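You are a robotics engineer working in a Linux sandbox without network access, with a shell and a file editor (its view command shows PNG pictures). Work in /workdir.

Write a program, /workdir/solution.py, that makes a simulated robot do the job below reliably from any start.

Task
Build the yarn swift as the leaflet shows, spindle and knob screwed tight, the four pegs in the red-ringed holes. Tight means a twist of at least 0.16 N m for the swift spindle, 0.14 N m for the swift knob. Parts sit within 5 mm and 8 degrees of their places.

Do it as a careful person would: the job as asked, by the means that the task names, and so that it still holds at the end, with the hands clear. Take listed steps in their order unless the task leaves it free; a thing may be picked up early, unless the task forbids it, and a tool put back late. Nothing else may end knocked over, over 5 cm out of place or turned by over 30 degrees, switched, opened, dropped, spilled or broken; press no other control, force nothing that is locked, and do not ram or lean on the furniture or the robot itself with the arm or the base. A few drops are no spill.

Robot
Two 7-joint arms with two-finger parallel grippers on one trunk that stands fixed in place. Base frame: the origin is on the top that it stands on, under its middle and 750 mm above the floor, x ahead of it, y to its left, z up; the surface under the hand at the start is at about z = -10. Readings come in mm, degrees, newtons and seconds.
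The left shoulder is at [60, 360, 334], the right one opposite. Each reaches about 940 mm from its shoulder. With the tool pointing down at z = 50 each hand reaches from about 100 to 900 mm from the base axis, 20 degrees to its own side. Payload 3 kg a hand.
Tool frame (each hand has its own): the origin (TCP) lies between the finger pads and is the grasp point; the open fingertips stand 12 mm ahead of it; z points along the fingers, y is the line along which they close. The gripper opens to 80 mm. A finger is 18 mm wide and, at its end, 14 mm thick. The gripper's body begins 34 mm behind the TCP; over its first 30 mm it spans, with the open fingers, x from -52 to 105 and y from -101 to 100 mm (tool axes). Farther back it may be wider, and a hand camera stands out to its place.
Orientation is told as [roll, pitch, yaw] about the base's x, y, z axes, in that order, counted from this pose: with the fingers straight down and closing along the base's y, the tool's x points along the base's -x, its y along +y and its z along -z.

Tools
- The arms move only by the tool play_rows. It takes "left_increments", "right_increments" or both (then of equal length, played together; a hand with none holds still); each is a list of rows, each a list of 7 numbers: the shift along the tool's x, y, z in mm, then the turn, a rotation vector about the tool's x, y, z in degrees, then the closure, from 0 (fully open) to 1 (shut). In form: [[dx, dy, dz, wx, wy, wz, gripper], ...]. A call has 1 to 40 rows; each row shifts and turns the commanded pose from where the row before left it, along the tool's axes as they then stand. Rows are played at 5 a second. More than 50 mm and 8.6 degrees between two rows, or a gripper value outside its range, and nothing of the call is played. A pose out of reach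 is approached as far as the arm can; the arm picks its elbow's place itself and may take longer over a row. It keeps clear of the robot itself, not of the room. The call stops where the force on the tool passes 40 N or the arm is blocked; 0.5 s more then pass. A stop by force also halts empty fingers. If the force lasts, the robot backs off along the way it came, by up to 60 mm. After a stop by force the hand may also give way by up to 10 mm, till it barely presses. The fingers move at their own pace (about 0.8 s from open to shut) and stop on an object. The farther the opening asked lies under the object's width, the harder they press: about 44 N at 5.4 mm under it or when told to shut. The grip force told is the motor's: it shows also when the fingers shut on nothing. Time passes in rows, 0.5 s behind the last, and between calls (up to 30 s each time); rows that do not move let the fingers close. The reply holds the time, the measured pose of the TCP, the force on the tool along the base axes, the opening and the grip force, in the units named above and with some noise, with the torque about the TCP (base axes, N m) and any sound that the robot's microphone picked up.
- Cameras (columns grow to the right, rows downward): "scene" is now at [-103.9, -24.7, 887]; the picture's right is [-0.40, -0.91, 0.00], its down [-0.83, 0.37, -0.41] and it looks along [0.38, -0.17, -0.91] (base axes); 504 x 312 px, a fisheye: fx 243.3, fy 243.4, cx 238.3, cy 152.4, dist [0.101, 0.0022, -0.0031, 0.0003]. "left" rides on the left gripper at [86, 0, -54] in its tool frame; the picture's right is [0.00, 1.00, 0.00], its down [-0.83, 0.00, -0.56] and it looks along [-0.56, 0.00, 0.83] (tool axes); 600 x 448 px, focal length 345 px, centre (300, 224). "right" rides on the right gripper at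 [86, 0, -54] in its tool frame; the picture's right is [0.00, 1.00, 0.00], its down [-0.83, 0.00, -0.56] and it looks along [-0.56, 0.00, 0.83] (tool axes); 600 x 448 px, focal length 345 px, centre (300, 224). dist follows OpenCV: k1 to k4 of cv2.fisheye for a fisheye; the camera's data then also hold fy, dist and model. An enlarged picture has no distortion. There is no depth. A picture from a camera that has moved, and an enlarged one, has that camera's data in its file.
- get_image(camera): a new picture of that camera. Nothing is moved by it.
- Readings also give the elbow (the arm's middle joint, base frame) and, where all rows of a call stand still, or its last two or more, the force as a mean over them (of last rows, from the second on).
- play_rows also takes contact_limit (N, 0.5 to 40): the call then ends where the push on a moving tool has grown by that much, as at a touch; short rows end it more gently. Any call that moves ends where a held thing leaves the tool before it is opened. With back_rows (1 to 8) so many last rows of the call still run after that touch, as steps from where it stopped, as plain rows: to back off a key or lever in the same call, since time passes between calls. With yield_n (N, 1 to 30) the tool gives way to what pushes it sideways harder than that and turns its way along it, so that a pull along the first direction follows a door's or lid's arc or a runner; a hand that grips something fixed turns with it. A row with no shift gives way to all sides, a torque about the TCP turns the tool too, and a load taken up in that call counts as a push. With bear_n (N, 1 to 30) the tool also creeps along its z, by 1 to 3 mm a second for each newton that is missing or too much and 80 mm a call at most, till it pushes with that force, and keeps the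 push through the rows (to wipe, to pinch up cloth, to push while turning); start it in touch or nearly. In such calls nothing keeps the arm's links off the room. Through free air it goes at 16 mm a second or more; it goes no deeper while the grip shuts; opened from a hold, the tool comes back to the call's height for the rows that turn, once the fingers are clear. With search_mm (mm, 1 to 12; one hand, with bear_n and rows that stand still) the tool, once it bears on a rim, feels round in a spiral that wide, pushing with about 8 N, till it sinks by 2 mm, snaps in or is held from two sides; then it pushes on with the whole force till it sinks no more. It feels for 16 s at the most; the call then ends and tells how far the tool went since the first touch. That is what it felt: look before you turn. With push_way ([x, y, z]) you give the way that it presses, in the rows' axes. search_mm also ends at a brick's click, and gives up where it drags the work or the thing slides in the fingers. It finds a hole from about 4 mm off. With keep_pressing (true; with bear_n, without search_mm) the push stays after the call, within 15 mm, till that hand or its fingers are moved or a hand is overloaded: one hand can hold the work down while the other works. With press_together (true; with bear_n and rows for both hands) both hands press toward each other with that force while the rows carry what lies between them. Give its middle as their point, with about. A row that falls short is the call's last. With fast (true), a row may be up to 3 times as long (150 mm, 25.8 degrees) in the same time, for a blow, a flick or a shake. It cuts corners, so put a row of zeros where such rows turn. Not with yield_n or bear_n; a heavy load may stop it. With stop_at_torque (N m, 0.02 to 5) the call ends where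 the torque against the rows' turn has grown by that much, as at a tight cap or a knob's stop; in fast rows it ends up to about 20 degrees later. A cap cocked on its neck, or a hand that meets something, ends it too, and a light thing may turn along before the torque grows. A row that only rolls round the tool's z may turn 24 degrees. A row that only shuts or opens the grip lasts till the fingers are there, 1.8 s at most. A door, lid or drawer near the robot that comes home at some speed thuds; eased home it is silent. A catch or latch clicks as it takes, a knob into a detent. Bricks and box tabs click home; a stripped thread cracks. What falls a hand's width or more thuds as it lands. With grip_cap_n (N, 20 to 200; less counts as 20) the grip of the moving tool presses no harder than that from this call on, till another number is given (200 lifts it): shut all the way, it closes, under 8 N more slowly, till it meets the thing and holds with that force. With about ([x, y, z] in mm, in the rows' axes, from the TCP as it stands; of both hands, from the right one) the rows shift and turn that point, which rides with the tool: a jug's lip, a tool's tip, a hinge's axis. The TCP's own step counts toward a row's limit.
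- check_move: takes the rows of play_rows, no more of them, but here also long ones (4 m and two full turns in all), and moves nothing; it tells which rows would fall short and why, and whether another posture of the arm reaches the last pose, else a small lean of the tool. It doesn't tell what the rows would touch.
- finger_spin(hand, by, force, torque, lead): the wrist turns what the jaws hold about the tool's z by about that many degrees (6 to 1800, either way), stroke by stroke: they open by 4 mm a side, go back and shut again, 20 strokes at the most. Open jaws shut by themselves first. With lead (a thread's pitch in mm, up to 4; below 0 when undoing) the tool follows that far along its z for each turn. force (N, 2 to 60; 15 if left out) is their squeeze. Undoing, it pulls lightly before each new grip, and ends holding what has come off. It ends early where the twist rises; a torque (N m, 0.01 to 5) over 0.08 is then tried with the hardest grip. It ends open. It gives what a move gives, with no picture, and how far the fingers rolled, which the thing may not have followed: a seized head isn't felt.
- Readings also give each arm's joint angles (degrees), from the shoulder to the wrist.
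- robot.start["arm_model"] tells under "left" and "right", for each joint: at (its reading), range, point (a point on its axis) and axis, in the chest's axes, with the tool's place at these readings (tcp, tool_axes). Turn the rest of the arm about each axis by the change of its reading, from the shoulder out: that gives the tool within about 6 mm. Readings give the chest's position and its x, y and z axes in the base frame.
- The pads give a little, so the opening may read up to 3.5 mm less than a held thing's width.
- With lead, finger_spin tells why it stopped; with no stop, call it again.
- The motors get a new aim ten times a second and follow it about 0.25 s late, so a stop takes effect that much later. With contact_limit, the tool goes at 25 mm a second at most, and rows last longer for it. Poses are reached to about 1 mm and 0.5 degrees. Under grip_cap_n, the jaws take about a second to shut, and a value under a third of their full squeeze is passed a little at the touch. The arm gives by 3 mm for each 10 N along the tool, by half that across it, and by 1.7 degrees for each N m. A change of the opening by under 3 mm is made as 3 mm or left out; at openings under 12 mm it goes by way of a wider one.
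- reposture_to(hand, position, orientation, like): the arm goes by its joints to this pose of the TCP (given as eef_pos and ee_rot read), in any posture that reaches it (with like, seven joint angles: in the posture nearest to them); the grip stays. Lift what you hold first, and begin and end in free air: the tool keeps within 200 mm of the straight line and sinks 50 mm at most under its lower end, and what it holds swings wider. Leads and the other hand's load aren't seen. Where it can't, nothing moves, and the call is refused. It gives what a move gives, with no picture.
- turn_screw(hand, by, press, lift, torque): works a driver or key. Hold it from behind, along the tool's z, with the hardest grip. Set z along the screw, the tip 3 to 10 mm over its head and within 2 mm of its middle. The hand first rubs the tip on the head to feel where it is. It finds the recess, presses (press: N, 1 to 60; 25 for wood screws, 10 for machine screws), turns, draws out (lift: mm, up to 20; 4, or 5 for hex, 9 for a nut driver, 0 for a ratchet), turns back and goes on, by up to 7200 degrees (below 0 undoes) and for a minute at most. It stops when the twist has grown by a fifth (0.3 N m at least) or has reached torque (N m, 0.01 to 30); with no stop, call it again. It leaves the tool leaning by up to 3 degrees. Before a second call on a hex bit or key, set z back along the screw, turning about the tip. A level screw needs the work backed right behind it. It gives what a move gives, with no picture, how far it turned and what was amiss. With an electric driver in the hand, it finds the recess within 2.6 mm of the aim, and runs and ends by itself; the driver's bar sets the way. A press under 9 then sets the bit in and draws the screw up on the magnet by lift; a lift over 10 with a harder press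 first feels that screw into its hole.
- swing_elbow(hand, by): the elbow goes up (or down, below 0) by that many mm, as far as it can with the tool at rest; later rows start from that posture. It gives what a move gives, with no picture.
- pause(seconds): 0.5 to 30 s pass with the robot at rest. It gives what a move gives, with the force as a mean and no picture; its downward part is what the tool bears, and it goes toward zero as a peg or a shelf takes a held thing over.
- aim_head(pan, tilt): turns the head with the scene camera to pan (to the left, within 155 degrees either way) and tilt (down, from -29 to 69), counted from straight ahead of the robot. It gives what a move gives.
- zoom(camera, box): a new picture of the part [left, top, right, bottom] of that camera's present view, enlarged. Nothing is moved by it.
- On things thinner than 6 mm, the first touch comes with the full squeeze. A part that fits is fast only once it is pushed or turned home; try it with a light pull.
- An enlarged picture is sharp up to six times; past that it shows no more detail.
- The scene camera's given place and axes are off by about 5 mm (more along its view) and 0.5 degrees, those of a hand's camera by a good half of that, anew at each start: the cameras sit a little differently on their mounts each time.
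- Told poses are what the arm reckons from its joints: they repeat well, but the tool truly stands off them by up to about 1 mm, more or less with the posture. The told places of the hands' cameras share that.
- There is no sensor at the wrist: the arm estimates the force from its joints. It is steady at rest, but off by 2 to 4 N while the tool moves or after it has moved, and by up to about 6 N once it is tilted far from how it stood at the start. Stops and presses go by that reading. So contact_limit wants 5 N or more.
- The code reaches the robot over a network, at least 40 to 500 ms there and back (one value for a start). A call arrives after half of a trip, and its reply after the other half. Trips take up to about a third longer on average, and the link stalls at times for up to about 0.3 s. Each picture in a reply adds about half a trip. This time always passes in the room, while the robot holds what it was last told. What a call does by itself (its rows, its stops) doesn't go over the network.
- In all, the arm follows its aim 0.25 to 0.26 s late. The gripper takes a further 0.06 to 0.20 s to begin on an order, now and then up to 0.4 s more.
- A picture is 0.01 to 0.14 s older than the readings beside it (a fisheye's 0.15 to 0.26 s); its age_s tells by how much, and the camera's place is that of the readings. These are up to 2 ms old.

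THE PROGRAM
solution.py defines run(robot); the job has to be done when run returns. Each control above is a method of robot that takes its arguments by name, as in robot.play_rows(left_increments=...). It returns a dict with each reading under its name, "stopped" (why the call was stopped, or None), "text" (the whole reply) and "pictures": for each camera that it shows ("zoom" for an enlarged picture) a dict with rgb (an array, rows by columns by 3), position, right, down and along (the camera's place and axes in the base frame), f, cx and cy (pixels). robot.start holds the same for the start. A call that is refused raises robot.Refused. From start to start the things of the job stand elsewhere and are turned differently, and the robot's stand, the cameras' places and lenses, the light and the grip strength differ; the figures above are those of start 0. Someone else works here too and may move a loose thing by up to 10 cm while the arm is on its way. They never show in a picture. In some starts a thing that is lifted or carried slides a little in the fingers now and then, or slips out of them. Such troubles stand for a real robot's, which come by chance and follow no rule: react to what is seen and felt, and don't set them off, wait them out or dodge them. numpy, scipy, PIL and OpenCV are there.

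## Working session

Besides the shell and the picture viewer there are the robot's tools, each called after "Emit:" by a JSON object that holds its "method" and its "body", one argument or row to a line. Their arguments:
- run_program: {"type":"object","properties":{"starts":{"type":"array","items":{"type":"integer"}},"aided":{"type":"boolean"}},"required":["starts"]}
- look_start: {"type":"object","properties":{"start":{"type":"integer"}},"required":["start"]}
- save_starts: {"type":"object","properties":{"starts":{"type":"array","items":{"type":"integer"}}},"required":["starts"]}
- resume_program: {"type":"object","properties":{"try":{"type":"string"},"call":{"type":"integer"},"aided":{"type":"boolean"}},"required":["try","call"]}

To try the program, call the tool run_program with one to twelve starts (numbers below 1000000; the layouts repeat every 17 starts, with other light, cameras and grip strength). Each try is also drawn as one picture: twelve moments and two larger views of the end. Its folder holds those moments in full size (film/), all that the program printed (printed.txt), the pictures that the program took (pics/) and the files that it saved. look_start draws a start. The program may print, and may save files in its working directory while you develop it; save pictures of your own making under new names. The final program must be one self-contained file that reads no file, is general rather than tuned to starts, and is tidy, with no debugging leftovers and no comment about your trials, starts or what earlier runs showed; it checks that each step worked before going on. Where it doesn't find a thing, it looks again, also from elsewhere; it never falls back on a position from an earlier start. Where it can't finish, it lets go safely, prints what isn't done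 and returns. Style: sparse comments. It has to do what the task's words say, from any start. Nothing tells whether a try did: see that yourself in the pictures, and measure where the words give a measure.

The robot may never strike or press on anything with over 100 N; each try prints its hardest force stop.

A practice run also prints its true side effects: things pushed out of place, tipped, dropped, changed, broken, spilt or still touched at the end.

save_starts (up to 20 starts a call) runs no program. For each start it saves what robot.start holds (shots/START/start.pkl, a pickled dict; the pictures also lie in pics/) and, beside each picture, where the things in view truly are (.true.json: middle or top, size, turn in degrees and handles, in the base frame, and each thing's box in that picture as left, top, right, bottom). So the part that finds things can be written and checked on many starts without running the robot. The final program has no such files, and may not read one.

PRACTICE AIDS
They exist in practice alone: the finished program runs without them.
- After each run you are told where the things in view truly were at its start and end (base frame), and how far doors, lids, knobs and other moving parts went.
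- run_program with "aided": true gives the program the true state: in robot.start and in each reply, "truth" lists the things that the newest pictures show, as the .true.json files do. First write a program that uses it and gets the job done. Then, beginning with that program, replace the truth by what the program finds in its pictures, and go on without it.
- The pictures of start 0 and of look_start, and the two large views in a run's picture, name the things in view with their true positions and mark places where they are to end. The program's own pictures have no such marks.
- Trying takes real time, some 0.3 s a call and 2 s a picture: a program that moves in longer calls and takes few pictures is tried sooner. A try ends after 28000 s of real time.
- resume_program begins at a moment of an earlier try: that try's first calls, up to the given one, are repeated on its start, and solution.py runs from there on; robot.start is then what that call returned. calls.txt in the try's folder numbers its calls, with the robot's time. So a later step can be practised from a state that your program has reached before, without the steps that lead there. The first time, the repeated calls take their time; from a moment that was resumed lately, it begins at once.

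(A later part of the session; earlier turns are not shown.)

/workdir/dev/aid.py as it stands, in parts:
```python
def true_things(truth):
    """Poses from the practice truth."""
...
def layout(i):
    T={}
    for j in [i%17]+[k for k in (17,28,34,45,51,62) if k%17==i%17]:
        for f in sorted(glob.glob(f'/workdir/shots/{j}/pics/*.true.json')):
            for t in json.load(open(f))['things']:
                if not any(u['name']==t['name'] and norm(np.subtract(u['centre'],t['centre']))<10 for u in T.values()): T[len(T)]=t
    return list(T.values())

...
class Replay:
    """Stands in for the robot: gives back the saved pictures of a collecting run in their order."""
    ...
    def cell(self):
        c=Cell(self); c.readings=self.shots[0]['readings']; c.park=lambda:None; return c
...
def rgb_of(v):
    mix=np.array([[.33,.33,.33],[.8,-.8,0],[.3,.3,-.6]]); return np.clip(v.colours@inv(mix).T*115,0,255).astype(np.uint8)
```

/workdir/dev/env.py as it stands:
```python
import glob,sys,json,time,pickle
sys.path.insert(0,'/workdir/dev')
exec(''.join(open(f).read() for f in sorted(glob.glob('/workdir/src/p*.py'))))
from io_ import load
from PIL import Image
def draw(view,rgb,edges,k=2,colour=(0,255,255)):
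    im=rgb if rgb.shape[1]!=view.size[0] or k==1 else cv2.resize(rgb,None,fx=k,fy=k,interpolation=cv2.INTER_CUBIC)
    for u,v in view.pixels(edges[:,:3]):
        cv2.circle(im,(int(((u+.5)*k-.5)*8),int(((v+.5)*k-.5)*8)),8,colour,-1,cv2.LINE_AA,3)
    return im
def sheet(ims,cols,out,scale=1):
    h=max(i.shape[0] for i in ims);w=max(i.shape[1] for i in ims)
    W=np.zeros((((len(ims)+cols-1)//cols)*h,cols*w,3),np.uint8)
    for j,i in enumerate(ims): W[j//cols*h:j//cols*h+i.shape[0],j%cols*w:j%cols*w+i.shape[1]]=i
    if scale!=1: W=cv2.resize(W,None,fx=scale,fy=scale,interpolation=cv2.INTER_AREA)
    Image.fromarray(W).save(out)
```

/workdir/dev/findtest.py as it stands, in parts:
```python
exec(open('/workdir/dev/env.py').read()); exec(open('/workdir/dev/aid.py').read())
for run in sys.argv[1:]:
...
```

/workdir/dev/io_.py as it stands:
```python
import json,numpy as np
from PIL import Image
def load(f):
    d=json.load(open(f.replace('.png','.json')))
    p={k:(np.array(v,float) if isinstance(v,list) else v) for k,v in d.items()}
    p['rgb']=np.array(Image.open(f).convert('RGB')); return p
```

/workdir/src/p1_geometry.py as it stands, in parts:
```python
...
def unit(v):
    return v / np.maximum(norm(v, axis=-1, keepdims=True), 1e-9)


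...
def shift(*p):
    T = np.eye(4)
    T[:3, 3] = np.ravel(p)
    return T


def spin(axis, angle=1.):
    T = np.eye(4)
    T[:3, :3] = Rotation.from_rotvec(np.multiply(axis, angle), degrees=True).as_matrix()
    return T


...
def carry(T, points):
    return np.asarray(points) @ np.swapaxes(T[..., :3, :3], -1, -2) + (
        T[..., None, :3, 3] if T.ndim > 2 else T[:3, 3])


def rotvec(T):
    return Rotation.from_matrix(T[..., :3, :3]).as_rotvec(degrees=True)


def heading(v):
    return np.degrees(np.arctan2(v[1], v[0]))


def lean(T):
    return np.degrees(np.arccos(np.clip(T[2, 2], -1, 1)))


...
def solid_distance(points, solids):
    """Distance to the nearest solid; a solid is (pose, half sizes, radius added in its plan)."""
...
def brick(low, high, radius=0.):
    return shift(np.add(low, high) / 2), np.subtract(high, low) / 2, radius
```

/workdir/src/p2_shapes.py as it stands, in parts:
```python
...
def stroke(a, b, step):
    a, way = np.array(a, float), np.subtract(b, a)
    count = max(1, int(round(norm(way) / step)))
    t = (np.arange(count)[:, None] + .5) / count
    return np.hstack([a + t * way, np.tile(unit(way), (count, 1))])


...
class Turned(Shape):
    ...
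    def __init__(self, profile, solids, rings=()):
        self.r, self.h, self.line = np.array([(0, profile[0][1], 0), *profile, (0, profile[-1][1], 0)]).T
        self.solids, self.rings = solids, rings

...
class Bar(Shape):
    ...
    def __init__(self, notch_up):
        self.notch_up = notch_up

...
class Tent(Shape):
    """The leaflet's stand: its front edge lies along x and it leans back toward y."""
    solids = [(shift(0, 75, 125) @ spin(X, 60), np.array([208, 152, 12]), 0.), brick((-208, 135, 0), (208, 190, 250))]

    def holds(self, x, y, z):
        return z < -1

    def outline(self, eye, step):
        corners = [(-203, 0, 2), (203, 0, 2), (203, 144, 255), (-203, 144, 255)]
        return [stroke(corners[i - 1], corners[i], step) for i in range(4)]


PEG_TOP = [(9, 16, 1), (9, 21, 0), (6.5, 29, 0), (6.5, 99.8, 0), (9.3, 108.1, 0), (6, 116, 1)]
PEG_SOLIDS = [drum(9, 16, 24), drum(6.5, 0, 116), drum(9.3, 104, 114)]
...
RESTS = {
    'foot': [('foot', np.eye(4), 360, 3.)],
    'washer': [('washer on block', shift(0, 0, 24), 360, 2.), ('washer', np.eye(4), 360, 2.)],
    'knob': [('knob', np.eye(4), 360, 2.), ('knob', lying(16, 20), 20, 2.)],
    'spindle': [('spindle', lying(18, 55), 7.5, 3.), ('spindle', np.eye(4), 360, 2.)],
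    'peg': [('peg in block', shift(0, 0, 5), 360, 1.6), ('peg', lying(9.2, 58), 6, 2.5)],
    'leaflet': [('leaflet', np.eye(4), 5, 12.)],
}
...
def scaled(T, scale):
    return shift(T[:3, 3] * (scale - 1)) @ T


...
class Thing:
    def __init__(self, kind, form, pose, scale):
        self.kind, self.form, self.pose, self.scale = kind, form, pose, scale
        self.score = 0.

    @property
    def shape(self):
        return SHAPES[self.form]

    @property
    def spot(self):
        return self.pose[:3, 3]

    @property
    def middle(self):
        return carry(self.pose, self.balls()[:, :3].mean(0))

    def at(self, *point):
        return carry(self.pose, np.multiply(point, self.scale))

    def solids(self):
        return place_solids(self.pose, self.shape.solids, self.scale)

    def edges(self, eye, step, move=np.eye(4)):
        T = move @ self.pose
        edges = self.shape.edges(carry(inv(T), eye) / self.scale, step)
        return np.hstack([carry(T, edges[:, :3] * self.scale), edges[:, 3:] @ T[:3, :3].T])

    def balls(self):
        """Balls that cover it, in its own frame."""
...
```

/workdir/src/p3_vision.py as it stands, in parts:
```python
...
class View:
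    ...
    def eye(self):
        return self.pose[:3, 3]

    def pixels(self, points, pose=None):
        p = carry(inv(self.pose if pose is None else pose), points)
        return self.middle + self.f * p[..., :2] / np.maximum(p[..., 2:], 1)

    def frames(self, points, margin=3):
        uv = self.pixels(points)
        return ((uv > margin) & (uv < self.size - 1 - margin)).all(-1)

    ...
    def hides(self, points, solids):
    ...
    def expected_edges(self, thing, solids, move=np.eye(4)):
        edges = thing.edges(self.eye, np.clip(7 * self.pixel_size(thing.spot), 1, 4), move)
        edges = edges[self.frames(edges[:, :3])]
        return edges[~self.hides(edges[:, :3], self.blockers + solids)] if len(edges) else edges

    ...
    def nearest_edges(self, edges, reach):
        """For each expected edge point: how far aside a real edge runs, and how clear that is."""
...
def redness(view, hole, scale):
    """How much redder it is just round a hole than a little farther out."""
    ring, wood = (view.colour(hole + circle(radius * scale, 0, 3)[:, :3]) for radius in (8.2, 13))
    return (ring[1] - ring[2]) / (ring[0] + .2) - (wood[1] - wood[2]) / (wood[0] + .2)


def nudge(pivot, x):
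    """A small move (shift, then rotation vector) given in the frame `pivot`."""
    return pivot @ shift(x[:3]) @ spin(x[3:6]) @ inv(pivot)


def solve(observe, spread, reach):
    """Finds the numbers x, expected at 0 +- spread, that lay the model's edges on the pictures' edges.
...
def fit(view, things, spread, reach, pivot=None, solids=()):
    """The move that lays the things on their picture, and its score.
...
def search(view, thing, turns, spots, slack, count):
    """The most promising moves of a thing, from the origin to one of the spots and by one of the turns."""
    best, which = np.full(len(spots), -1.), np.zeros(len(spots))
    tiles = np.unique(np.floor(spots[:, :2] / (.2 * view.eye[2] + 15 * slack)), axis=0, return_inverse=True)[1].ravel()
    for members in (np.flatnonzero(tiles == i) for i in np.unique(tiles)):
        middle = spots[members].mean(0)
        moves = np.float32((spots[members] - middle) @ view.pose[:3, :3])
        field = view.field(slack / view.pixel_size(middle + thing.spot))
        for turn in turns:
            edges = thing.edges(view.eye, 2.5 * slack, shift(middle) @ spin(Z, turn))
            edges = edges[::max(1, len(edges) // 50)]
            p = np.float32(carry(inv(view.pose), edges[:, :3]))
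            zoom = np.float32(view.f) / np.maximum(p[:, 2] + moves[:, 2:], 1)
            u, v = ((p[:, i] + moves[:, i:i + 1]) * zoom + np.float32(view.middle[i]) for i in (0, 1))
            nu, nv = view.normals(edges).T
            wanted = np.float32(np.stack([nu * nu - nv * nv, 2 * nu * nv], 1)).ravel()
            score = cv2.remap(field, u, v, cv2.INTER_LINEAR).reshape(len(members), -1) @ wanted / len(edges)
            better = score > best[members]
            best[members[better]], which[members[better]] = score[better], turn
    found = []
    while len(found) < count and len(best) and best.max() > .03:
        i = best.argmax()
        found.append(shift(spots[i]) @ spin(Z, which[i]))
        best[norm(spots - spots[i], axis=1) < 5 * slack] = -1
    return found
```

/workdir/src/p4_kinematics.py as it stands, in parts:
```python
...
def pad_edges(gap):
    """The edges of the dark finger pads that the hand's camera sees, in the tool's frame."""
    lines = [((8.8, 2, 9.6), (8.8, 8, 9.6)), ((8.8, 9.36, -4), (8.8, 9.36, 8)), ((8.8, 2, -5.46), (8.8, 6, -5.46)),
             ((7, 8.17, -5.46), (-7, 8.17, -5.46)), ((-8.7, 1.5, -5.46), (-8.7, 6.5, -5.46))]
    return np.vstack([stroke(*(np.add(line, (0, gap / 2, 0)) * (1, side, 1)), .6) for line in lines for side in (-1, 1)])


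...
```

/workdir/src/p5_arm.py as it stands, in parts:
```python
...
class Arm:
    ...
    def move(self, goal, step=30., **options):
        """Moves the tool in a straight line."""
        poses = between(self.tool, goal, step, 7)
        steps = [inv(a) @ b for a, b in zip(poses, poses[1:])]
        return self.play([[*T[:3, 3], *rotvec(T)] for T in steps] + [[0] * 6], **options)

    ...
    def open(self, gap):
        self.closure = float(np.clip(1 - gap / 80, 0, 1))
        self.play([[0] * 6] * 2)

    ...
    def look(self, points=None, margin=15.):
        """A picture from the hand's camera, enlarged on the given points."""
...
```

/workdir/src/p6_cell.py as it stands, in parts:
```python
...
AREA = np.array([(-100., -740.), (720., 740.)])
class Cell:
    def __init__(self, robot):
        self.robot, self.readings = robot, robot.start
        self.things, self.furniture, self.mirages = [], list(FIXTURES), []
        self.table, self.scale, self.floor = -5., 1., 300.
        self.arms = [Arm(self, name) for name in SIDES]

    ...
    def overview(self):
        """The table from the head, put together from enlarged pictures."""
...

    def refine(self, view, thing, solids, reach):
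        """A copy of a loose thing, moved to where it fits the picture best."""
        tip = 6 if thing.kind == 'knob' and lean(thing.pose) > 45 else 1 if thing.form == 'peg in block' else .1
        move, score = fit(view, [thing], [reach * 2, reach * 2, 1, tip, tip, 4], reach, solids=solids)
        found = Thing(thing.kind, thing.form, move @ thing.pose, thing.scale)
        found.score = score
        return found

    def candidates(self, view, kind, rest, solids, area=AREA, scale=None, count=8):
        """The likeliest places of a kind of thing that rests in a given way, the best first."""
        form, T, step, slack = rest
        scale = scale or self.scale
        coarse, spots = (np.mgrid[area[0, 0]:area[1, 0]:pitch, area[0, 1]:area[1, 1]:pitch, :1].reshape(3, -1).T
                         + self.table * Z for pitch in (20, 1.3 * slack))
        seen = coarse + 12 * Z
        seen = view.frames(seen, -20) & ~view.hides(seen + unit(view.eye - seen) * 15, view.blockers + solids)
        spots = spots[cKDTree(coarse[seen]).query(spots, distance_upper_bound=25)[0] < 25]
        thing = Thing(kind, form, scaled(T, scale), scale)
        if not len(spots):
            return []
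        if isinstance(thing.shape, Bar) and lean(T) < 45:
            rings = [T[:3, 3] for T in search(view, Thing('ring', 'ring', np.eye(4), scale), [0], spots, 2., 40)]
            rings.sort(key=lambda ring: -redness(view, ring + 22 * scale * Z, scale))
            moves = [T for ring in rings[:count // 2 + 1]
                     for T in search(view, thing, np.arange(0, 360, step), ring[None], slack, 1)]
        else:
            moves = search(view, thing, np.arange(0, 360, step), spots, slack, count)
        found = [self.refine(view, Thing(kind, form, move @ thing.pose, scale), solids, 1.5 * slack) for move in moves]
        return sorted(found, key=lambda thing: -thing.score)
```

View /tmp/o.png

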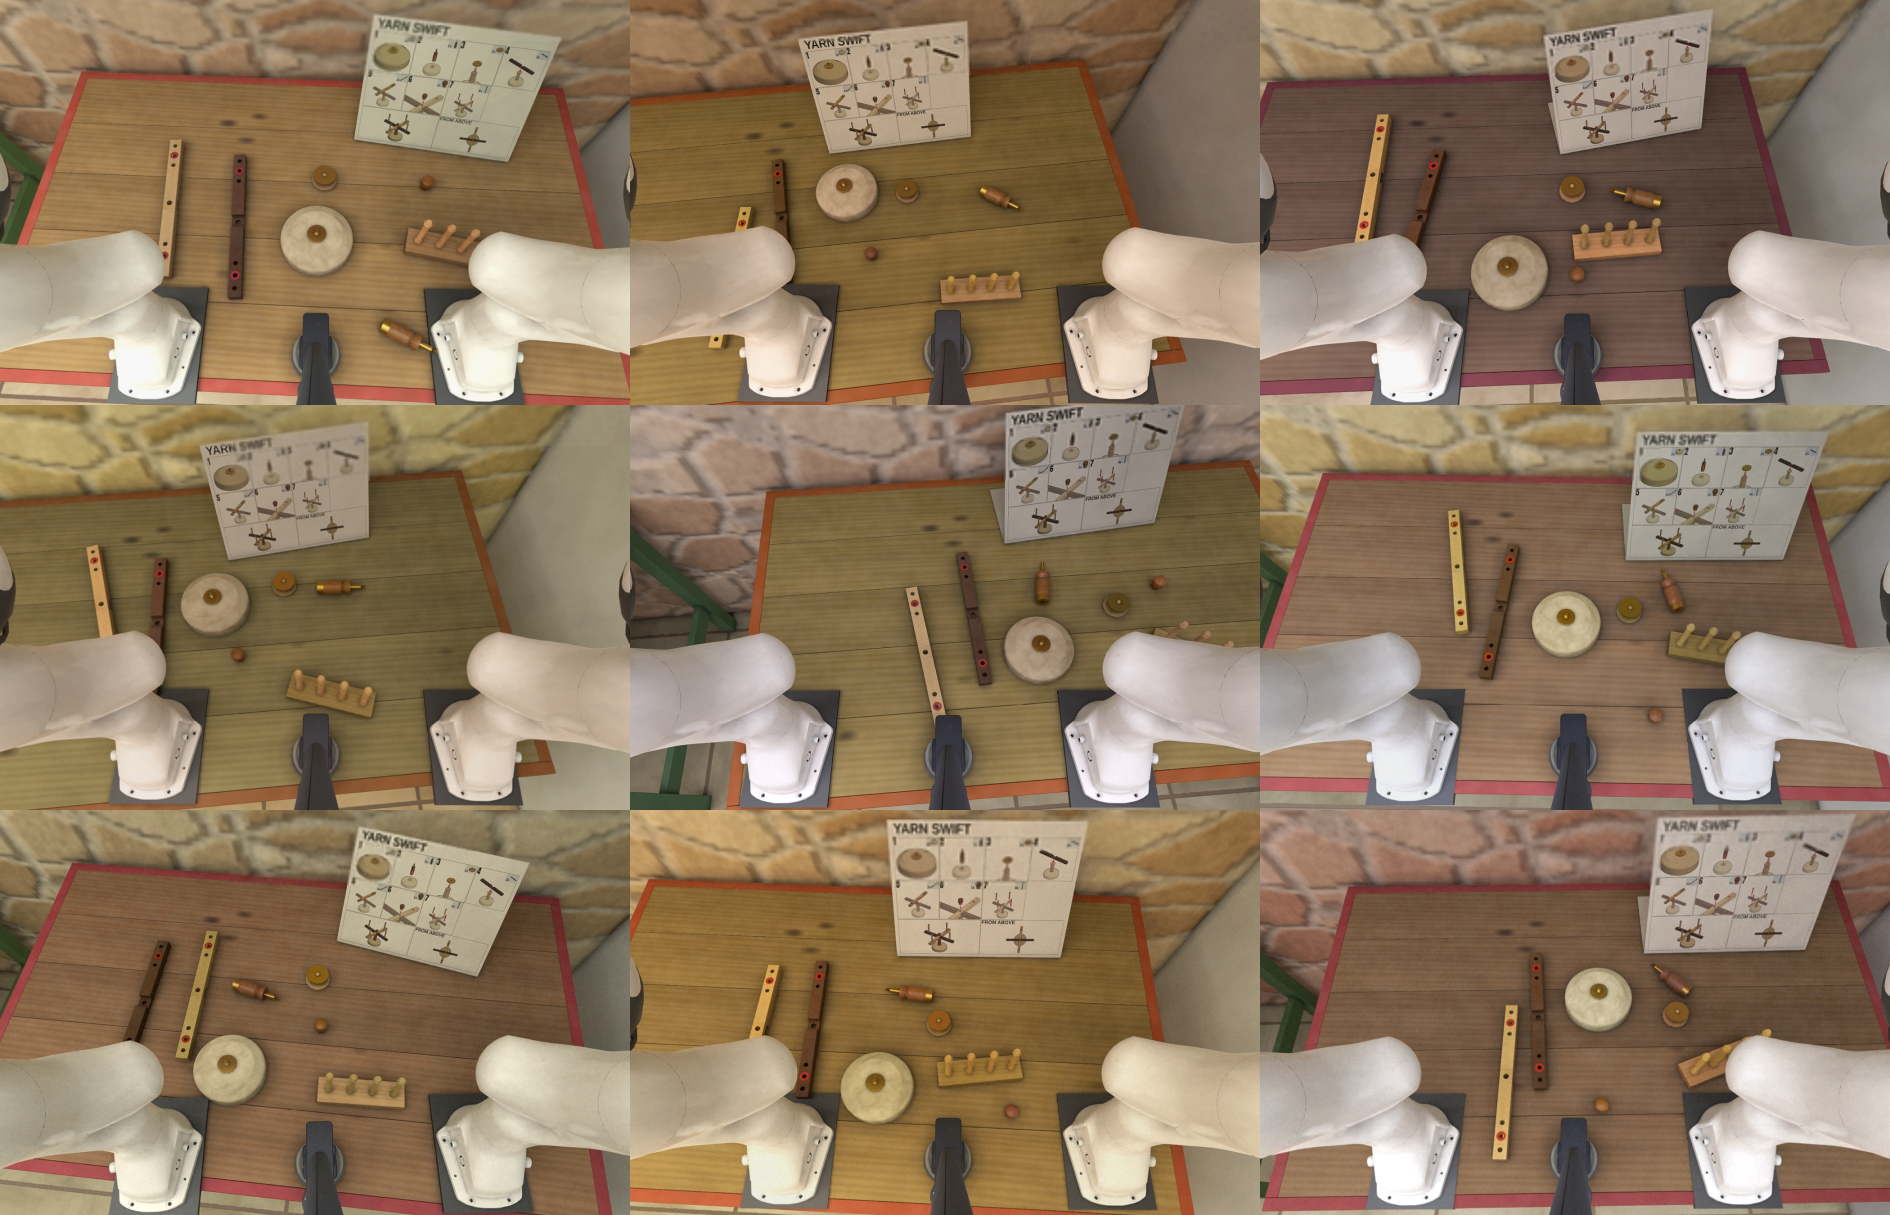

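```bash
cd /workdir && python3 - <<'E'
p='src/p3_vision.py'; s=open(p).read()
s=s.replace('''    """A small move (shift, then rotation vector) given in the frame `pivot`."""
    return pivot @ shift(x[:3]) @ spin(x[3:6]) @ inv(pivot)''','''    """A small move (shift, rotation vector and perhaps growth) given in the frame `pivot`."""
    return pivot @ shift(x[:3]) @ spin(x[3:6]) @ np.diag([1 + sum(x[6:])] * 3 + [1]) @ inv(pivot)''')
open(p,'w').write(s)
p='src/p2_shapes.py'; s=open(p).read()
s=s.replace('''    def __init__(self, kind, form, pose, scale):
        self.kind, self.form, self.pose, self.scale = kind, form, pose, scale
        self.score = 0.
''','''    def __init__(self, kind, form, pose, scale, score=0.):
        self.kind, self.form, self.pose, self.scale, self.score = kind, form, pose, scale, score

    def moved(self, move, score=0.):
        growth = norm(move[:3, 0])
        return Thing(self.kind, self.form, move @ self.pose / [growth, growth, growth, 1], self.scale * growth, score)
''')
s=s.replace('''    @property
    def middle(self):
        return carry(self.pose, self.balls()[:, :3].mean(0))
''','''    @property
    def spine(self):
        return carry(self.pose, self.balls()[:, :3])

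    @property
    def middle(self):
        return self.spine.mean(0)
''')
open(p,'w').write(s)
p='src/p6_cell.py'; s=open(p).read()
s=s[:s.index('    def refine(')]+'''    def refine(self, view, thing, solids, reach):
        """A copy of a loose thing, moved to where it fits the picture best."""
        tip = 6 if thing.kind == 'knob' and lean(thing.pose) > 45 else 1 if thing.kind in ('peg', 'leaflet') else .1
        growth = .05 if thing.kind == 'leaflet' or not self.built else 0
        pivot = shift(*thing.middle[:2], self.table if growth else thing.spot[2])
        return thing.moved(*fit(view, [thing], [reach * 2, reach * 2, .4, tip, tip, 4, growth], reach, pivot, solids))

    def candidates(self, view, kind, rest, solids, area=AREA, count=10):
        """The likeliest places of a kind of thing that rests in a given way, the best first."""
        form, T, step, slack = rest
        coarse, spots = (np.mgrid[area[0, 0]:area[1, 0]:pitch, area[0, 1]:area[1, 1]:pitch, :1].reshape(3, -1).T
                         + self.table * Z for pitch in (20, 1.3 * slack))
        seen = coarse + 12 * Z
        seen = view.frames(seen, -20) & ~view.hides(seen + unit(view.eye - seen) * 15, view.blockers + solids)
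        spots = spots[cKDTree(coarse[seen]).query(spots, distance_upper_bound=25)[0] < 25]
        thing = Thing(kind, form, scaled(T, self.scale), self.scale)
        if not len(spots):
            return []
        if isinstance(thing.shape, Bar) and lean(T) < 45:
            rings = [T[:3, 3] for T in search(view, Thing('ring', 'ring', np.eye(4), self.scale), [0], spots, 2., 40)]
            rings.sort(key=lambda ring: -redness(view, ring + 22 * self.scale * Z, self.scale))
            moves = [T for ring in rings[:count // 2]
                     for T in search(view, thing, np.arange(0, 360, step), ring[None], slack, 1)]
        else:
            moves = search(view, thing, np.arange(0, 360, step), spots, slack, count)
        found = [self.refine(view, thing.moved(move), solids, 2 * slack) for move in moves]
        for guess in found:
            edges = guess.edges(view.eye, 6)[:, :3]
            guess.score *= np.mean(view.frames(edges) & ~view.hides(edges, view.blockers + solids)) ** .4
        return sorted((guess for guess in found if solid_distance(guess.middle, solids) > 3), key=lambda guess: -guess.score)
'''
s=s.replace("self.things, self.furniture, self.mirages = [], list(FIXTURES), []","self.things, self.built, self.furniture, self.mirages = [], [], list(FIXTURES), []")
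open(p,'w').write(s)
p='src/p2_shapes.py'; s=open(p).read()
s=s.replace("(shift(0, 75, 125) @ spin(X, 60), np.array([208, 152, 12]), 0.), brick((-208, 135, 0), (208, 190, 250))","(shift(0, 79, 131) @ spin(X, 60), np.array([218, 160, 12]), 0.), brick((-218, 142, 0), (218, 200, 262))")
s=s.replace("(-203, 0, 2), (203, 0, 2), (203, 144, 255), (-203, 144, 255)","(-213, 0, 2), (213, 0, 2), (213, 151, 268), (-213, 151, 268)")
s=s.replace("('foot', np.eye(4), 360, 3.)","('foot', np.eye(4), 360, 5.)")
open(p,'w').write(s)
p='dev/aid.py'; s=open(p).read()
s=s.replace("/406","/426")
s=s.replace("    return list(T.values())","    if i%17==10: T[99]=dict(name='leaflet',centre=[635,-274,116],size=[398,182,251],yaw=-108,tilt=0,foot_top_z=[-9,242])\n    return list(T.values())")
open(p,'w').write(s)
E
cat > /tmp/t3.py <<'E'
exec(open('/workdir/dev/env.py').read()); exec(open('/workdir/dev/aid.py').read())
for d in sorted(glob.glob('/workdir/runs/0[12][09]_start1??/d')):
    run=d.split('/')[-2]
    r=Replay(run); c=r.cell(); v=c.overview(); n=int(run.split('start')[1]); true,s=true_things(layout(n))
    for kind in ('leaflet','foot'):
        F=c.candidates(v,kind,RESTS[kind][0],c.solids()); u=[u for u in true if u.kind==kind][0]
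        print(n,kind,'%.3f %.3f'%(u.scale,F[0].scale),' '.join('%.2f(%.0f)'%(f.score,norm((f.spot-u.spot)[:2])) for f in F[:4]),end=' | ')
        c.things+=F[:1]
    print()
E
python3 /tmp/t3.py
```

```text
100 leaflet 0.941 0.945 0.86(4) 0.48(291) 0.40(461) 0.38(584) | 100 foot 1.032 1.032 0.81(3) 0.18(13) 0.18(31) 0.18(478) | 
101 leaflet 1.009 0.998 0.80(15) 0.68(621) 0.57(678) 0.54(544) | 101 foot 0.992 0.977 0.72(12) 0.20(183) 0.15(588) 0.14(52) | 
102 leaflet 1.016 1.000 0.82(15) 0.40(485) 0.38(436) 0.34(703) | 102 foot 1.061 1.037 0.69(10) 0.20(319) 0.19(277) 0.18(266) | 
103 leaflet 0.937 0.935 0.81(9) 0.77(661) 0.31(114) 0.29(594) | 103 foot 0.929 0.921 0.79(8) 0.21(24) 0.19(170) 0.17(402) | 
106 leaflet 0.979 0.962 0.81(16) 0.56(739) 0.50(446) 0.50(443) | 106 foot 1.084 1.059 0.82(14) 0.31(294) 0.17(421) 0.15(74) | 
107 leaflet 0.951 0.940 0.83(5) 0.38(407) 0.33(613) 0.26(494) | 107 foot 1.026 1.006 0.73(6) 0.22(186) 0.20(233) 0.16(254) | 
108 leaflet 1.033 1.035 0.79(11) 0.47(905) 0.25(321) 0.23(412) | 108 foot 0.992 0.990 0.66(8) 0.19(200) 0.18(824) 0.17(857) | 
110 leaflet 1.019 1.019 0.85(8) 0.36(237) 0.33(205) 0.30(474) | 110 foot 1.013 1.010 0.80(5) 0.19(312) 0.18(175) 0.17(385) | 
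112 leaflet 0.934 0.940 0.87(12) 0.51(414) 0.34(521) 0.32(730) | 112 foot 1.013 1.014 0.70(8) 0.19(170) 0.18(516) 0.18(539) | 
113 leaflet 1.066 0.963 0.65(34) 0.45(412) 0.42(500) 0.41(557) | 113 foot 1.008 1.000 0.73(9) 0.22(221) 0.19(535) 0.18(314) | 
116 leaflet 1.059 1.064 0.81(12) 0.37(217) 0.33(844) 0.24(253) | 116 foot 1.018 1.019 0.83(7) 0.20(21) 0.18(776) 0.18(804) | 
```

```bash
cd /workdir && cat > /tmp/t4.py <<'E'
exec(open('/workdir/dev/env.py').read()); exec(open('/workdir/dev/aid.py').read())
ims=[]
for run in ('019_start100','020_start110','020_start103','019_start101'):
    r=Replay(run); c=r.cell(); v=c.overview()
    F=c.candidates(v,'leaflet',RESTS['leaflet'][0],c.solids()); L=F[0]
    print([(f.spot.round(),round(heading(f.pose[:3,1])),round(f.scale,2)) for f in F[:3]])
    t,x=np.mgrid[1:0:300j,-213:213:426j]
    P=carry(L.pose,np.stack([x,151*t,2+266*t],-1).reshape(-1,3)*L.scale)
    ims.append(cv2.remap(rgb_of(v),np.float32(v.pixels(P).reshape(300,426,2)),None,cv2.INTER_LINEAR))
    g=ims[-1].mean(2); from scipy.ndimage import median_filter
    a=np.median(g,1); a=median_filter(a,9)-a; print('rows',[round(1-i/299,3) for i in range(1,299) if a[i]>5 and a[i]>=a[i-1] and a[i]>a[i+1]])
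    a=np.median(g[40:200],0); a=median_filter(a,9)-a; print('cols',[i-213 for i in range(1,425) if a[i]>5 and a[i]>=a[i-1] and a[i]>a[i+1]])
sheet(ims,2,'/tmp/o.png')
E
python3 /tmp/t4.py
```

```text
[(array([ 537., -203.,   -5.]), 17, np.float64(0.95)), (array([ 485., -491.,   -5.]), 93, np.float64(1.09)), (array([718., 218.,  -5.]), 178, np.float64(0.93))]
rows [0.896, 0.609, 0.314, 0.023]
cols [-203, -168, -128, -102, -51, 0, 101, 203]
[(array([ 532., -359.,   -5.]), 0, np.float64(1.02)), (array([ 472., -130.,   -5.]), -165, np.float64(0.99)), (array([ 320., -373.,   -5.]), 160, np.float64(1.0))]
rows [0.9, 0.609, 0.314, 0.027]
cols [-204, -168, -102, -51, 0, 101]
[(array([568., 124.,  -5.]), 8, np.float64(0.94)), (array([ 369., -497.,   -5.]), 97, np.float64(1.0)), (array([464.,  85.,  -5.]), 161, np.float64(0.99))]
rows [0.896, 0.609, 0.314, 0.027]
cols [-204, -169, -130, -103, -52, -1, 100]
[(array([596., -90.,  -5.]), -12, np.float64(1.0)), (array([255., 412.,  -5.]), -101, np.float64(1.0)), (array([180., 426.,  -5.]), -101, np.float64(1.0))]
rows [0.893, 0.612, 0.314, 0.027]
cols [-203, -169, -52, 0, 101, 203]
```

```bash
cd /workdir && python3 - <<'E'
p='src/p2_shapes.py'; s=open(p).read()
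a=s.index("        corners = [(-213"); b=s.index("PEG_TOP =")
s=s[:a]+'''        lines = [((-213, up), (213, up)) for up in (0, .314, .61, 1)]
        lines += [((x, 0), (x, 1)) for x in (-213, 0, 213)] + [((x, .314), (x, .9)) for x in (-102, 102)]
        return [stroke(*[(x, 151 * up, 2 + 266 * up) for x, up in line], step) for line in lines]


'''+s[b:]
s=s.replace('''"""The leaflet's stand: its front edge lies along x and it leans back toward y."""''','''"""The leaflet with its grid of panels: its front edge lies along x and it leans back toward y."""''')
s=s.replace("('leaflet', np.eye(4), 5, 12.)","('leaflet', np.eye(4), 4, 10.)")
open(p,'w').write(s)
E
python3 /tmp/t3.py | cut -c1-80
```

```text
100 leaflet 0.941 1.000 0.85(321) 0.84(313) 0.74(109) 0.73(17) | 100 foot 1.032 
101 leaflet 1.009 1.000 0.76(569) 0.75(605) 0.72(537) 0.68(508) | 101 foot 0.992
102 leaflet 1.016 1.002 0.61(16) 0.16(280) 0.15(244) 0.14(1025) | 102 foot 1.061
103 leaflet 0.937 1.000 0.86(616) 0.85(641) 0.25(509) 0.22(842) | 103 foot 0.929
106 leaflet 0.979 1.000 0.84(440) 0.74(38) 0.73(92) 0.71(732) | 106 foot 1.084 1
107 leaflet 0.951 1.000 0.83(544) 0.19(569) 0.16(663) 0.16(493) | 107 foot 1.026
108 leaflet 1.033 0.981 0.39(5) 0.37(122) 0.36(49) 0.32(55) | 108 foot 0.992 0.9
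110 leaflet 1.019 0.986 0.40(66) 0.38(17) 0.31(222) 0.25(195) | 110 foot 1.013 1
112 leaflet 0.934 1.000 0.66(728) 0.62(707) 0.56(688) 0.42(540) | 112 foot 1.013
113 leaflet 1.066 1.000 0.80(504) 0.78(493) 0.33(2) 0.23(25) | 113 foot 1.008 1.
116 leaflet 1.059 0.981 0.29(45) 0.23(19) 0.22(191) 0.20(247) | 116 foot 1.018 1
```

```bash
cd /workdir && cat > /tmp/t4.py <<'E'
exec(open('/workdir/dev/env.py').read()); exec(open('/workdir/dev/aid.py').read())
r=Replay('019_start100'); c=r.cell(); v=c.overview()
F=c.candidates(v,'leaflet',RESTS['leaflet'][0],c.solids())
im=rgb_of(v).copy()
for f,col in zip(F[:3],[(0,255,255),(0,0,255),(0,255,0)]):
    e=v.expected_edges(f,c.solids()); print(f.score,f.scale,f.spot,len(e)); im=draw(v,im,e,1,col)
    a,cl=v.nearest_edges(e,2.5); print(cl.mean(),abs(a).mean())
Image.fromarray(im).resize((1133,700)).save('/tmp/o.png')
E
python3 /tmp/t4.py
```

```text
0.8537935521200057 0.999957491467038 [ 472.57832327 -519.84932912   -4.99915667] 661
0.9058967 0.04237489933643254
0.8410823179865292 0.9999851189858704 [ 524.53508226 -517.68820968   -4.99928344] 717
0.86558324 0.04948945768817012
0.743508805951976 1.0003706747725418 [504.3523225  -99.82732793  -4.99957581] 742
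0.8294085 0.3132154173821854
```

View /tmp/o.png

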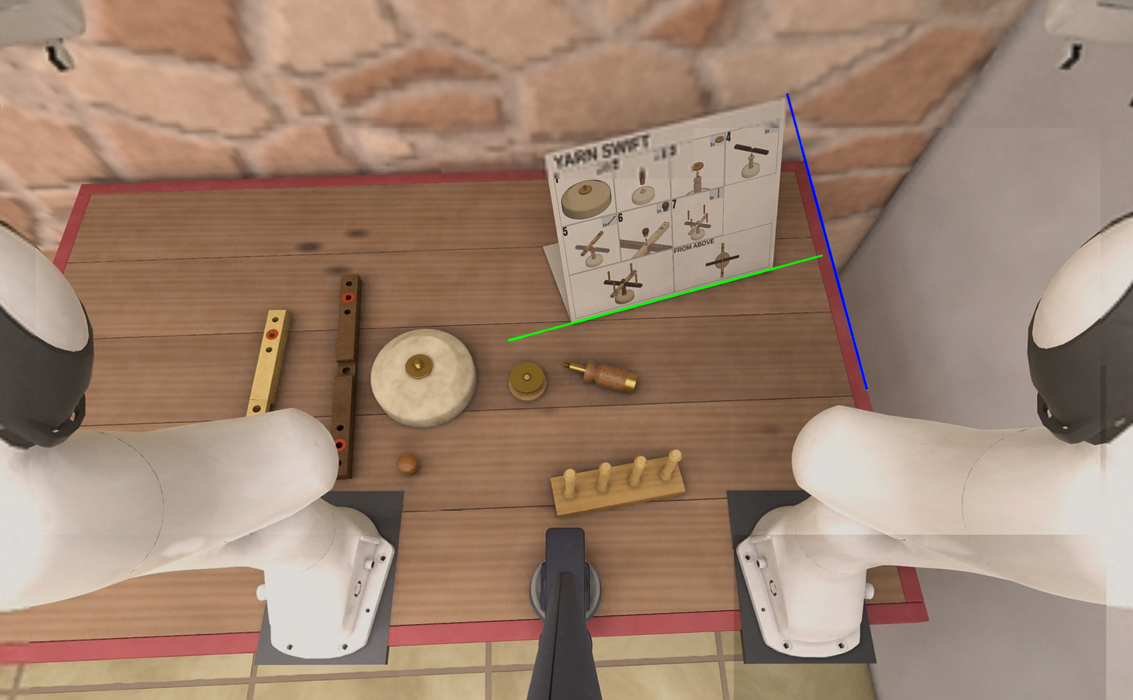

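```bash
cd /workdir && python3 - <<'E'
p='src/p2_shapes.py'; s=open(p).read()
a=s.index("        lines = [((-213, up)"); b=s.index("PEG_TOP =")
s=s[:a]+'''        corners = [(-213, 0, 2), (213, 0, 2), (213, 151, 268), (-213, 151, 268)]
        facing = dot(unit(eye), [0, -.87, .49]) > .55
        return [stroke(corners[i - 1], corners[i], step) for i in range(4)] if facing else [np.zeros((0, 6))]


'''+s[b:]
s=s.replace('''"""The leaflet with its grid of panels: its''','''"""The leaflet: its''')
s=s.replace("('leaflet', np.eye(4), 4, 10.)","('leaflet', np.eye(4), 5, 12.)")
open(p,'w').write(s)
p='src/p3_vision.py'; s=open(p).read()
s=s.replace('''            edges = edges[::max(1, len(edges) // 50)]
''','''            edges = edges[::max(1, len(edges) // 50)]
            if not len(edges):
                continue
''')
open(p,'w').write(s)
p='src/p6_cell.py'; s=open(p).read()
s=s.replace('''        found = [self.refine(view, thing.moved(move), solids, 2 * slack) for move in moves]
''','''        sizes = (.95, 1, 1.05) if kind in ('leaflet', 'foot') and not self.built else (1,)
        found = [self.refine(view, thing.moved(move * [size, size, size, 1]), solids, 2 * slack)
                 for move in moves for size in sizes]
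''')
s=s.replace("growth = .05 if thing.kind == 'leaflet' or not self.built else 0","growth = 0 if self.built else .05")
s=s.replace("guess.score *= np.mean(view.frames(edges) & ~view.hides(edges, view.blockers + solids)) ** .4","shown = view.frames(edges) & ~view.hides(edges, view.blockers + solids)\n            guess.score *= (shown.sum() / max(len(shown), 1)) ** .4")
s=s.replace("if kind in ('leaflet', 'foot') and not self.built else (1,)","if not self.built else (1,)")
open(p,'w').write(s)
E
time python3 /tmp/t3.py | cut -c1-180
```

```text
100 leaflet 0.941 0.945 0.86(4) 0.86(4) 0.85(4) 0.66(5) | 100 foot 1.032 1.032 0.81(3) 0.81(3) 0.80(3) 0.19(17) | 
101 leaflet 1.009 0.998 0.80(15) 0.80(15) 0.80(15) 0.47(119) | 101 foot 0.992 0.977 0.72(12) 0.72(12) 0.72(12) 0.22(184) | 
102 leaflet 1.016 1.000 0.82(15) 0.82(15) 0.82(15) 0.45(113) | 102 foot 1.061 1.037 0.69(10) 0.69(10) 0.69(10) 0.20(319) | 
103 leaflet 0.937 0.935 0.81(9) 0.81(9) 0.48(411) 0.43(11) | 103 foot 0.929 0.920 0.79(8) 0.79(8) 0.79(8) 0.33(17) | 
106 leaflet 0.979 0.962 0.81(16) 0.81(16) 0.81(16) 0.36(43) | 106 foot 1.084 1.060 0.82(14) 0.82(14) 0.82(14) 0.32(296) | 
107 leaflet 0.951 0.940 0.83(5) 0.83(5) 0.47(18) 0.42(97) | 107 foot 1.026 1.006 0.73(6) 0.73(6) 0.73(6) 0.22(186) | 
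108 leaflet 1.033 1.035 0.79(11) 0.79(11) 0.64(10) 0.41(95) | 108 foot 0.992 0.990 0.66(8) 0.66(8) 0.66(8) 0.20(200) | 
110 leaflet 1.019 1.019 0.85(8) 0.85(8) 0.85(8) 0.46(355) | 110 foot 1.013 1.010 0.80(5) 0.80(5) 0.80(5) 0.19(383) | 
112 leaflet 0.934 0.940 0.87(12) 0.87(12) 0.48(697) 0.48(696) | 112 foot 1.013 1.014 0.71(8) 0.70(8) 0.70(8) 0.20(517) | 
113 leaflet 1.066 1.070 0.78(12) 0.65(34) 0.65(34) 0.49(18) | 113 foot 1.008 1.000 0.73(9) 0.73(9) 0.72(9) 0.22(221) | 
116 leaflet 1.059 1.064 0.81(12) 0.81(12) 0.69(15) 0.54(31) | 116 foot 1.018 1.019 0.84(7) 0.84(7) 0.83(7) 0.21(194) | 
real	1m21.697s
user	1m21.687s
sys	0m0.451s
```

```bash
cd /workdir && cat >> src/p6_cell.py <<'E'

    def calibrate(self, foot):
        """Measures the foot, the table's height and how the hands' cameras really sit."""
        sights = []
        for arm in self.arms:
            arm.open(24)
            for turn, distance in ((0, 260), (120, 340), (240, 280)):
                if self.peer([arm], foot.middle, distance, (turn, turn - 25, turn + 25)):
                    sights.append((arm, arm.tool, arm.look(foot.middle, 115), None))
            edges = pad_edges(arm.gap)
            view = arm.look(carry(arm.tool, edges[:, :3]), 9)
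            sights.append((arm, arm.tool, view, np.hstack([carry(arm.tool, edges[:, :3]), edges[:, 3:] @ arm.tool[:3, :3].T])))
        return self.adjust(foot, sights)

    def adjust(self, foot, sights):
        def correct(arm, x):
            arm.mount_error = nudge(arm.mount, x) @ arm.mount_error
            for owner, tool, view, _ in sights:
                view.pose = tool @ owner.mount_error @ owner.mount

        def seen(view, pads, x, slot):
            def move(y):
                return inv(nudge(view.pose, y[slot:slot + 6])) @ (nudge(foot.pose, y[:7]) if pads is None else np.eye(4))
            edges = view.expected_edges(foot, [], move(x)) if pads is None else carry_edges(move(x), pads)
            return view, edges, lambda y: view.pixels(carry(move(y) @ inv(move(x)), edges[:, :3]))

        for arm, _, view, pads in sights:
            if pads is not None:
                starts = np.array([(u, v, 0, 0, 0, 0) for u, v in itertools.product((-5, -2.5, 0, 2.5, 5), repeat=2)])
                fits = [solve(lambda x: [seen(view, carry_edges(nudge(view.pose, -start), pads), x, 0)],
                              [2, 2, 3, 0, 0, 0], 2) for start in starts]
                best = np.argmax([score for _, score in fits])
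                correct(arm, starts[best] + fits[best][0])
        foot = max((foot.moved(*fit(view, [foot], [15, 15, 0, 0, 0, 0, .04], 18, foot.pose))
                    for _, _, view, pads in sights if pads is None), key=lambda guess: guess.score, default=foot)
        for reach in (8, 2):
            x, score = solve(lambda x: [seen(view, pads, x, 7 + 6 * self.arms.index(arm)) for arm, _, view, pads in sights],
                             [8, 8, 8, 0, 0, 0, .03] + ([.02 if reach > 2 else 1.5] * 3 + [.3] * 3) * 2, reach)
            foot = foot.moved(nudge(foot.pose, x[:7]), score)
            for i, arm in enumerate(self.arms):
                correct(arm, x[7 + 6 * i:13 + 6 * i])
        return foot
E
python3 - <<'E'
p='/workdir/src/p1_geometry.py'; s=open(p).read()
s=s.replace('''def rotvec(T):''','''def carry_edges(T, edges):
    return np.hstack([carry(T, edges[:, :3]), edges[:, 3:] @ T[:3, :3].T])


def rotvec(T):''')
open(p,'w').write(s)
p='/workdir/src/p2_shapes.py'; s=open(p).read()
s=s.replace('''        T = move @ self.pose
        edges = self.shape.edges(carry(inv(T), eye) / self.scale, step)
        return np.hstack([carry(T, edges[:, :3] * self.scale), edges[:, 3:] @ T[:3, :3].T])
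''','''        T = move @ self.pose * [self.scale, self.scale, self.scale, 1]
        return carry_edges(T, self.shape.edges(carry(inv(T), eye), step))
''')
open(p,'w').write(s)
p='/workdir/src/p6_cell.py'; s=open(p).read()
s=s.replace('''            edges = pad_edges(arm.gap)
            view = arm.look(carry(arm.tool, edges[:, :3]), 9)
            sights.append((arm, arm.tool, view, np.hstack([carry(arm.tool, edges[:, :3]), edges[:, 3:] @ arm.tool[:3, :3].T])))
''','''            pads = carry_edges(arm.tool, pad_edges(arm.gap))
            sights.append((arm, arm.tool, arm.look(pads[:, :3], 9), pads))
''')
open(p,'w').write(s)
E
cat > dev/caltest.py <<'E'
exec(open('/workdir/dev/env.py').read()); exec(open('/workdir/dev/aid.py').read())
np.set_printoptions(precision=2,suppress=True,linewidth=200)
for d in sorted(glob.glob('/workdir/runs/0[12][09]_start1??/d')):
    run=d.split('/')[-2]; n=int(run.split('start')[1])
    if n in (106,113): continue
    r=Replay(run); c=r.cell(); true,s=true_things(layout(n)); u=[u for u in true if u.kind=='foot'][0]
    M=pickle.load(open(f'/workdir/runs/{run}/mount.pkl','rb'))
    for a in c.arms: a.mount=M[a.name]
    sights=[]
    for i,e in enumerate(r.shots):
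        if e['tag'] in('foot','pads'):
            a=[a for a in c.arms if a.name==e['args']['camera']][0]; c.readings=e['readings']; r.i=i
            sights.append((a,a.tool,a.look(),carry_edges(a.tool,pad_edges(a.gap)) if e['tag']=='pads' else None))
    t=time.time(); f=c.adjust(Thing('foot','foot',shift(u.spot[0]+10,u.spot[1]-8,-5),s*.98),sights); t=time.time()-t
    print(n,'%.1fs'%t,'score %.2f'%f.score,f.spot-u.spot,'ds %.4f'%(f.scale-s),[np.r_[(a.mount_error@a.mount-a.mount)[:3,3],rotvec(a.mount_error)] for a in c.arms])
    print('    ',[ '%.2f/%.2f'%(lambda m:(norm(m[0][:3,3]),m[1]))(fit(v,[f],[3,3,0,0,0,0],2)) for a,_,v,p in sights if p is None])
E
python3 dev/caltest.py
```

```text
100 1.8s score 0.65 [-1.57 -0.01 -0.54] ds -0.0002 [array([-1.72,  1.62,  2.3 , -0.06,  0.06,  0.03]), array([-4.51,  2.69,  0.87, -0.17,  0.39, -0.13])]
     ['0.13/0.82', '0.09/0.79', '0.08/0.81', '2.18/0.59', '0.85/0.63', '1.36/0.59']
101 1.7s score 0.81 [ 0.47 -0.52  0.58] ds -0.0015 [array([ 2.21,  2.52, -0.29, -0.3 ,  0.23,  0.15]), array([-3.66,  0.24,  6.79,  0.09, -0.25, -0.1 ])]
     ['0.21/0.82', '0.11/0.77', '0.12/0.80', '0.20/0.83', '0.22/0.78', '0.12/0.81']
102 1.7s score 0.78 [-0.2   0.21 -0.39] ds 0.0015 [array([ 0.21,  2.11, -3.47, -0.05, -0.02,  0.08]), array([-3.43,  0.17,  4.11,  0.49, -0.03, -0.36])]
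     ['0.18/0.80', '0.09/0.73', '0.17/0.80', '0.37/0.79', '0.08/0.75', '0.25/0.82']
103 1.8s score 0.74 [-0.34  0.05 -1.07] ds 0.0024 [array([-5.99,  1.36,  4.07,  0.26,  0.07, -0.49]), array([-1.17,  1.83, -0.45,  0.48,  0.02, -0.01])]
     ['0.22/0.85', '0.06/0.80', '0.74/0.77', '0.19/0.84', '0.35/0.74', '0.32/0.79']
107 1.9s score 0.73 [-0.3   0.49  0.29] ds -0.0027 [array([-0.29, -2.63, -1.4 ,  0.01,  0.22,  0.07]), array([-1.93, -0.87,  3.89, -0.05, -0.07,  0.08])]
     ['0.88/0.80', '0.14/0.80', '0.15/0.81', '0.37/0.82', '0.21/0.76', '0.17/0.77']
108 1.9s score 0.76 [-0.74  0.26 -0.9 ] ds 0.0037 [array([-1.47,  1.56, -5.03,  0.11,  0.32,  0.11]), array([-2.99, -1.45,  2.37, -0.01,  0.15, -0.15])]
     ['0.18/0.84', '0.28/0.74', '0.32/0.72', '0.24/0.85', '0.17/0.77', '0.30/0.79']
110 1.8s score 0.79 [-0.19  0.03  0.88] ds -0.0038 [array([-1.81,  0.82,  7.95,  0.35, -0.08, -0.11]), array([ 0.5 ,  2.32, -2.48,  0.18, -0.05, -0.17])]
     ['0.25/0.81', '0.28/0.76', '0.17/0.83', '0.40/0.84', '0.15/0.78', '0.18/0.81']
112 1.9s score 0.71 [-0.19  0.6   3.25] ds -0.0117 [array([ 1.83,  0.45,  1.41,  0.13, -0.21, -0.11]), array([ 3.27, -2.26,  2.65,  0.23,  0.06, -0.18])]
     ['0.48/0.78', '0.14/0.70', '0.34/0.81', '0.45/0.66', '0.32/0.73', '0.28/0.75']
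116 1.8s score 0.81 [-0.16 -0.07  0.74] ds -0.0015 [array([ 0.32,  1.95,  1.67, -0.13, -0.32,  0.01]), array([-1.84, -0.53,  2.37, -0.19, -0.03,  0.13])]
     ['0.24/0.82', '0.30/0.79', '0.19/0.76', '0.09/0.85', '0.17/0.81', '0.19/0.85']
```

```bash
cd /workdir && python3 - <<'E'
p='/workdir/src/p6_cell.py'; s=open(p).read()
s=s[:s.index('    def adjust(')]+'''    def adjust(self, foot, sights):
        """Fits the foot's place and size (7 numbers) and the errors of the two mounts (6 each) together."""
        def observe(x, start, chosen):
            for arm, tool, view, pads in chosen:
                def move(y):
                    y, slot = y + start, 7 + 6 * self.arms.index(arm)
                    error = nudge(tool @ shift(arm.mount[:3, 3]), y[slot:slot + 6])
                    return inv(error) @ (nudge(foot.pose, y[:7]) if pads is None else np.eye(4))
                edges = view.expected_edges(foot, [], move(x)) if pads is None else carry_edges(move(x), pads)
                yield view, edges, lambda y: view.pixels(carry(move(y) @ inv(move(x)), edges[:, :3]))

        def improve(start, chosen, spread, reach):
            x, score = solve(lambda x: observe(x, start, chosen), spread, reach)
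            return start + x, score

        feet, fingers = ([sight for sight in sights if (sight[3] is None) == wanted] for wanted in (True, False))
        x, spread = np.zeros(19), [15, 15, 6, 0, 0, 0, .03] + [3, 3, 3, .25, .25, .25] * 2
        for reach in (24, 10, 4):
            x, _ = improve(x, feet, spread, reach)
        heights = np.isin(np.arange(19), 2) * 1. - np.isin(np.arange(19), (9, 15))
        x, _ = max((improve(x + rise * heights, fingers, [0] * 7 + [1, 1, 1, 0, 0, 0] * 2, 2) for rise in range(-12, 13, 2)),
                   key=lambda option: option[1])
        for reach in (3, 1.5):
            x, score = improve(x, sights, spread, reach)
        for arm, error in zip(self.arms, x[7:].reshape(2, 6)):
            arm.mount_error = nudge(shift(arm.mount[:3, 3]), error)
        return foot.moved(nudge(foot.pose, x[:7]), score)
'''
s=s.replace('''            arm.open(24)
''','''            arm.mount_error = np.eye(4)
            arm.open(24)
''')
open(p,'w').write(s)
E
python3 dev/caltest.py
```

```text
100 3.2s score 0.65 [-1.48 -0.37 -1.28] ds 0.0017 [array([-1.62,  1.02,  1.96, -0.03,  0.13, -0.2 ]), array([-4.5 ,  2.22,  1.28, -0.08,  0.44, -0.31])]
     ['2.67/0.41', '2.79/0.43', '2.81/0.37', '1.84/0.39', '1.88/0.45', '1.88/0.41']
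101 2.9s score 0.78 [ 0.33 -0.52  0.39] ds -0.0005 [array([ 2.22,  2.52, -0.27, -0.22,  0.23,  0.15]), array([-3.81, -0.18,  6.58,  0.14, -0.21, -0.47])]
     ['0.97/0.29', '1.05/0.37', '0.13/0.30', '3.15/0.30', '1.66/0.21', '2.86/0.31']
102 2.9s score 0.79 [-0.13 -0.03 -0.3 ] ds 0.0009 [array([ 0.34,  1.61, -2.97,  0.04, -0.12, -0.14]), array([-3.34,  0.41,  4.16,  0.59, -0.05, -0.29])]
     ['0.72/0.40', '1.29/0.47', '0.55/0.34', '1.84/0.38', '2.17/0.36', '1.57/0.33']
103 3.0s score 0.77 [-0.27  0.15 -1.74] ds 0.0041 [array([-6.29,  1.05,  4.03,  0.29,  0.12, -0.66]), array([-1.37,  1.68, -0.42,  0.37,  0.14,  0.11])]
     ['0.98/0.80', '0.96/0.74', '0.56/0.78', '0.93/0.25', '2.30/0.35', '2.71/0.35']
107 2.9s score 0.73 [-0.16  0.08  0.08] ds -0.0027 [array([-0.17, -2.87, -1.33, -0.02,  0.2 , -0.02]), array([-1.8 , -1.08,  3.91, -0.06, -0.05, -0.04])]
     ['0.71/0.35', '1.08/0.42', '1.50/0.41', '3.97/0.79', '2.78/0.78', '2.58/0.74']
108 2.8s score 0.75 [-0.54  0.02 -0.86] ds 0.0041 [array([-1.34,  1.3 , -4.97,  0.02,  0.28,  0.18]), array([-3.28, -1.57,  2.16,  0.12,  0.14, -0.32])]
     ['0.69/0.32', '0.57/0.41', '1.23/0.40', '1.81/0.40', '1.02/0.29', '0.90/0.29']
110 2.8s score 0.80 [-0.14 -0.08  0.35] ds -0.0027 [array([-1.86,  1.  ,  8.3 ,  0.37, -0.01, -0.13]), array([ 0.23,  1.95, -2.63,  0.1 ,  0.04, -0.04])]
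     ['1.80/0.40', '1.55/0.41', '1.86/0.37', '0.20/0.26', '0.28/0.30', '0.52/0.29']
112 2.8s score 0.70 [0.   0.24 3.21] ds -0.0110 [array([ 2.08,  0.59,  1.52,  0.18, -0.34, -0.24]), array([ 3.35, -2.31,  2.64,  0.25,  0.04, -0.15])]
     ['1.93/0.20', '2.45/0.24', '2.09/0.24', '0.57/0.67', '0.97/0.79', '1.02/0.74']
116 2.8s score 0.82 [-0.29 -0.35  0.79] ds -0.0014 [array([ 0.72,  1.89,  1.51, -0.1 , -0.35,  0.07]), array([-2.25, -0.62,  2.34, -0.22,  0.05,  0.1 ])]
     ['1.31/0.34', '0.52/0.45', '0.19/0.40', '2.38/0.80', '2.45/0.80', '2.03/0.80']
```

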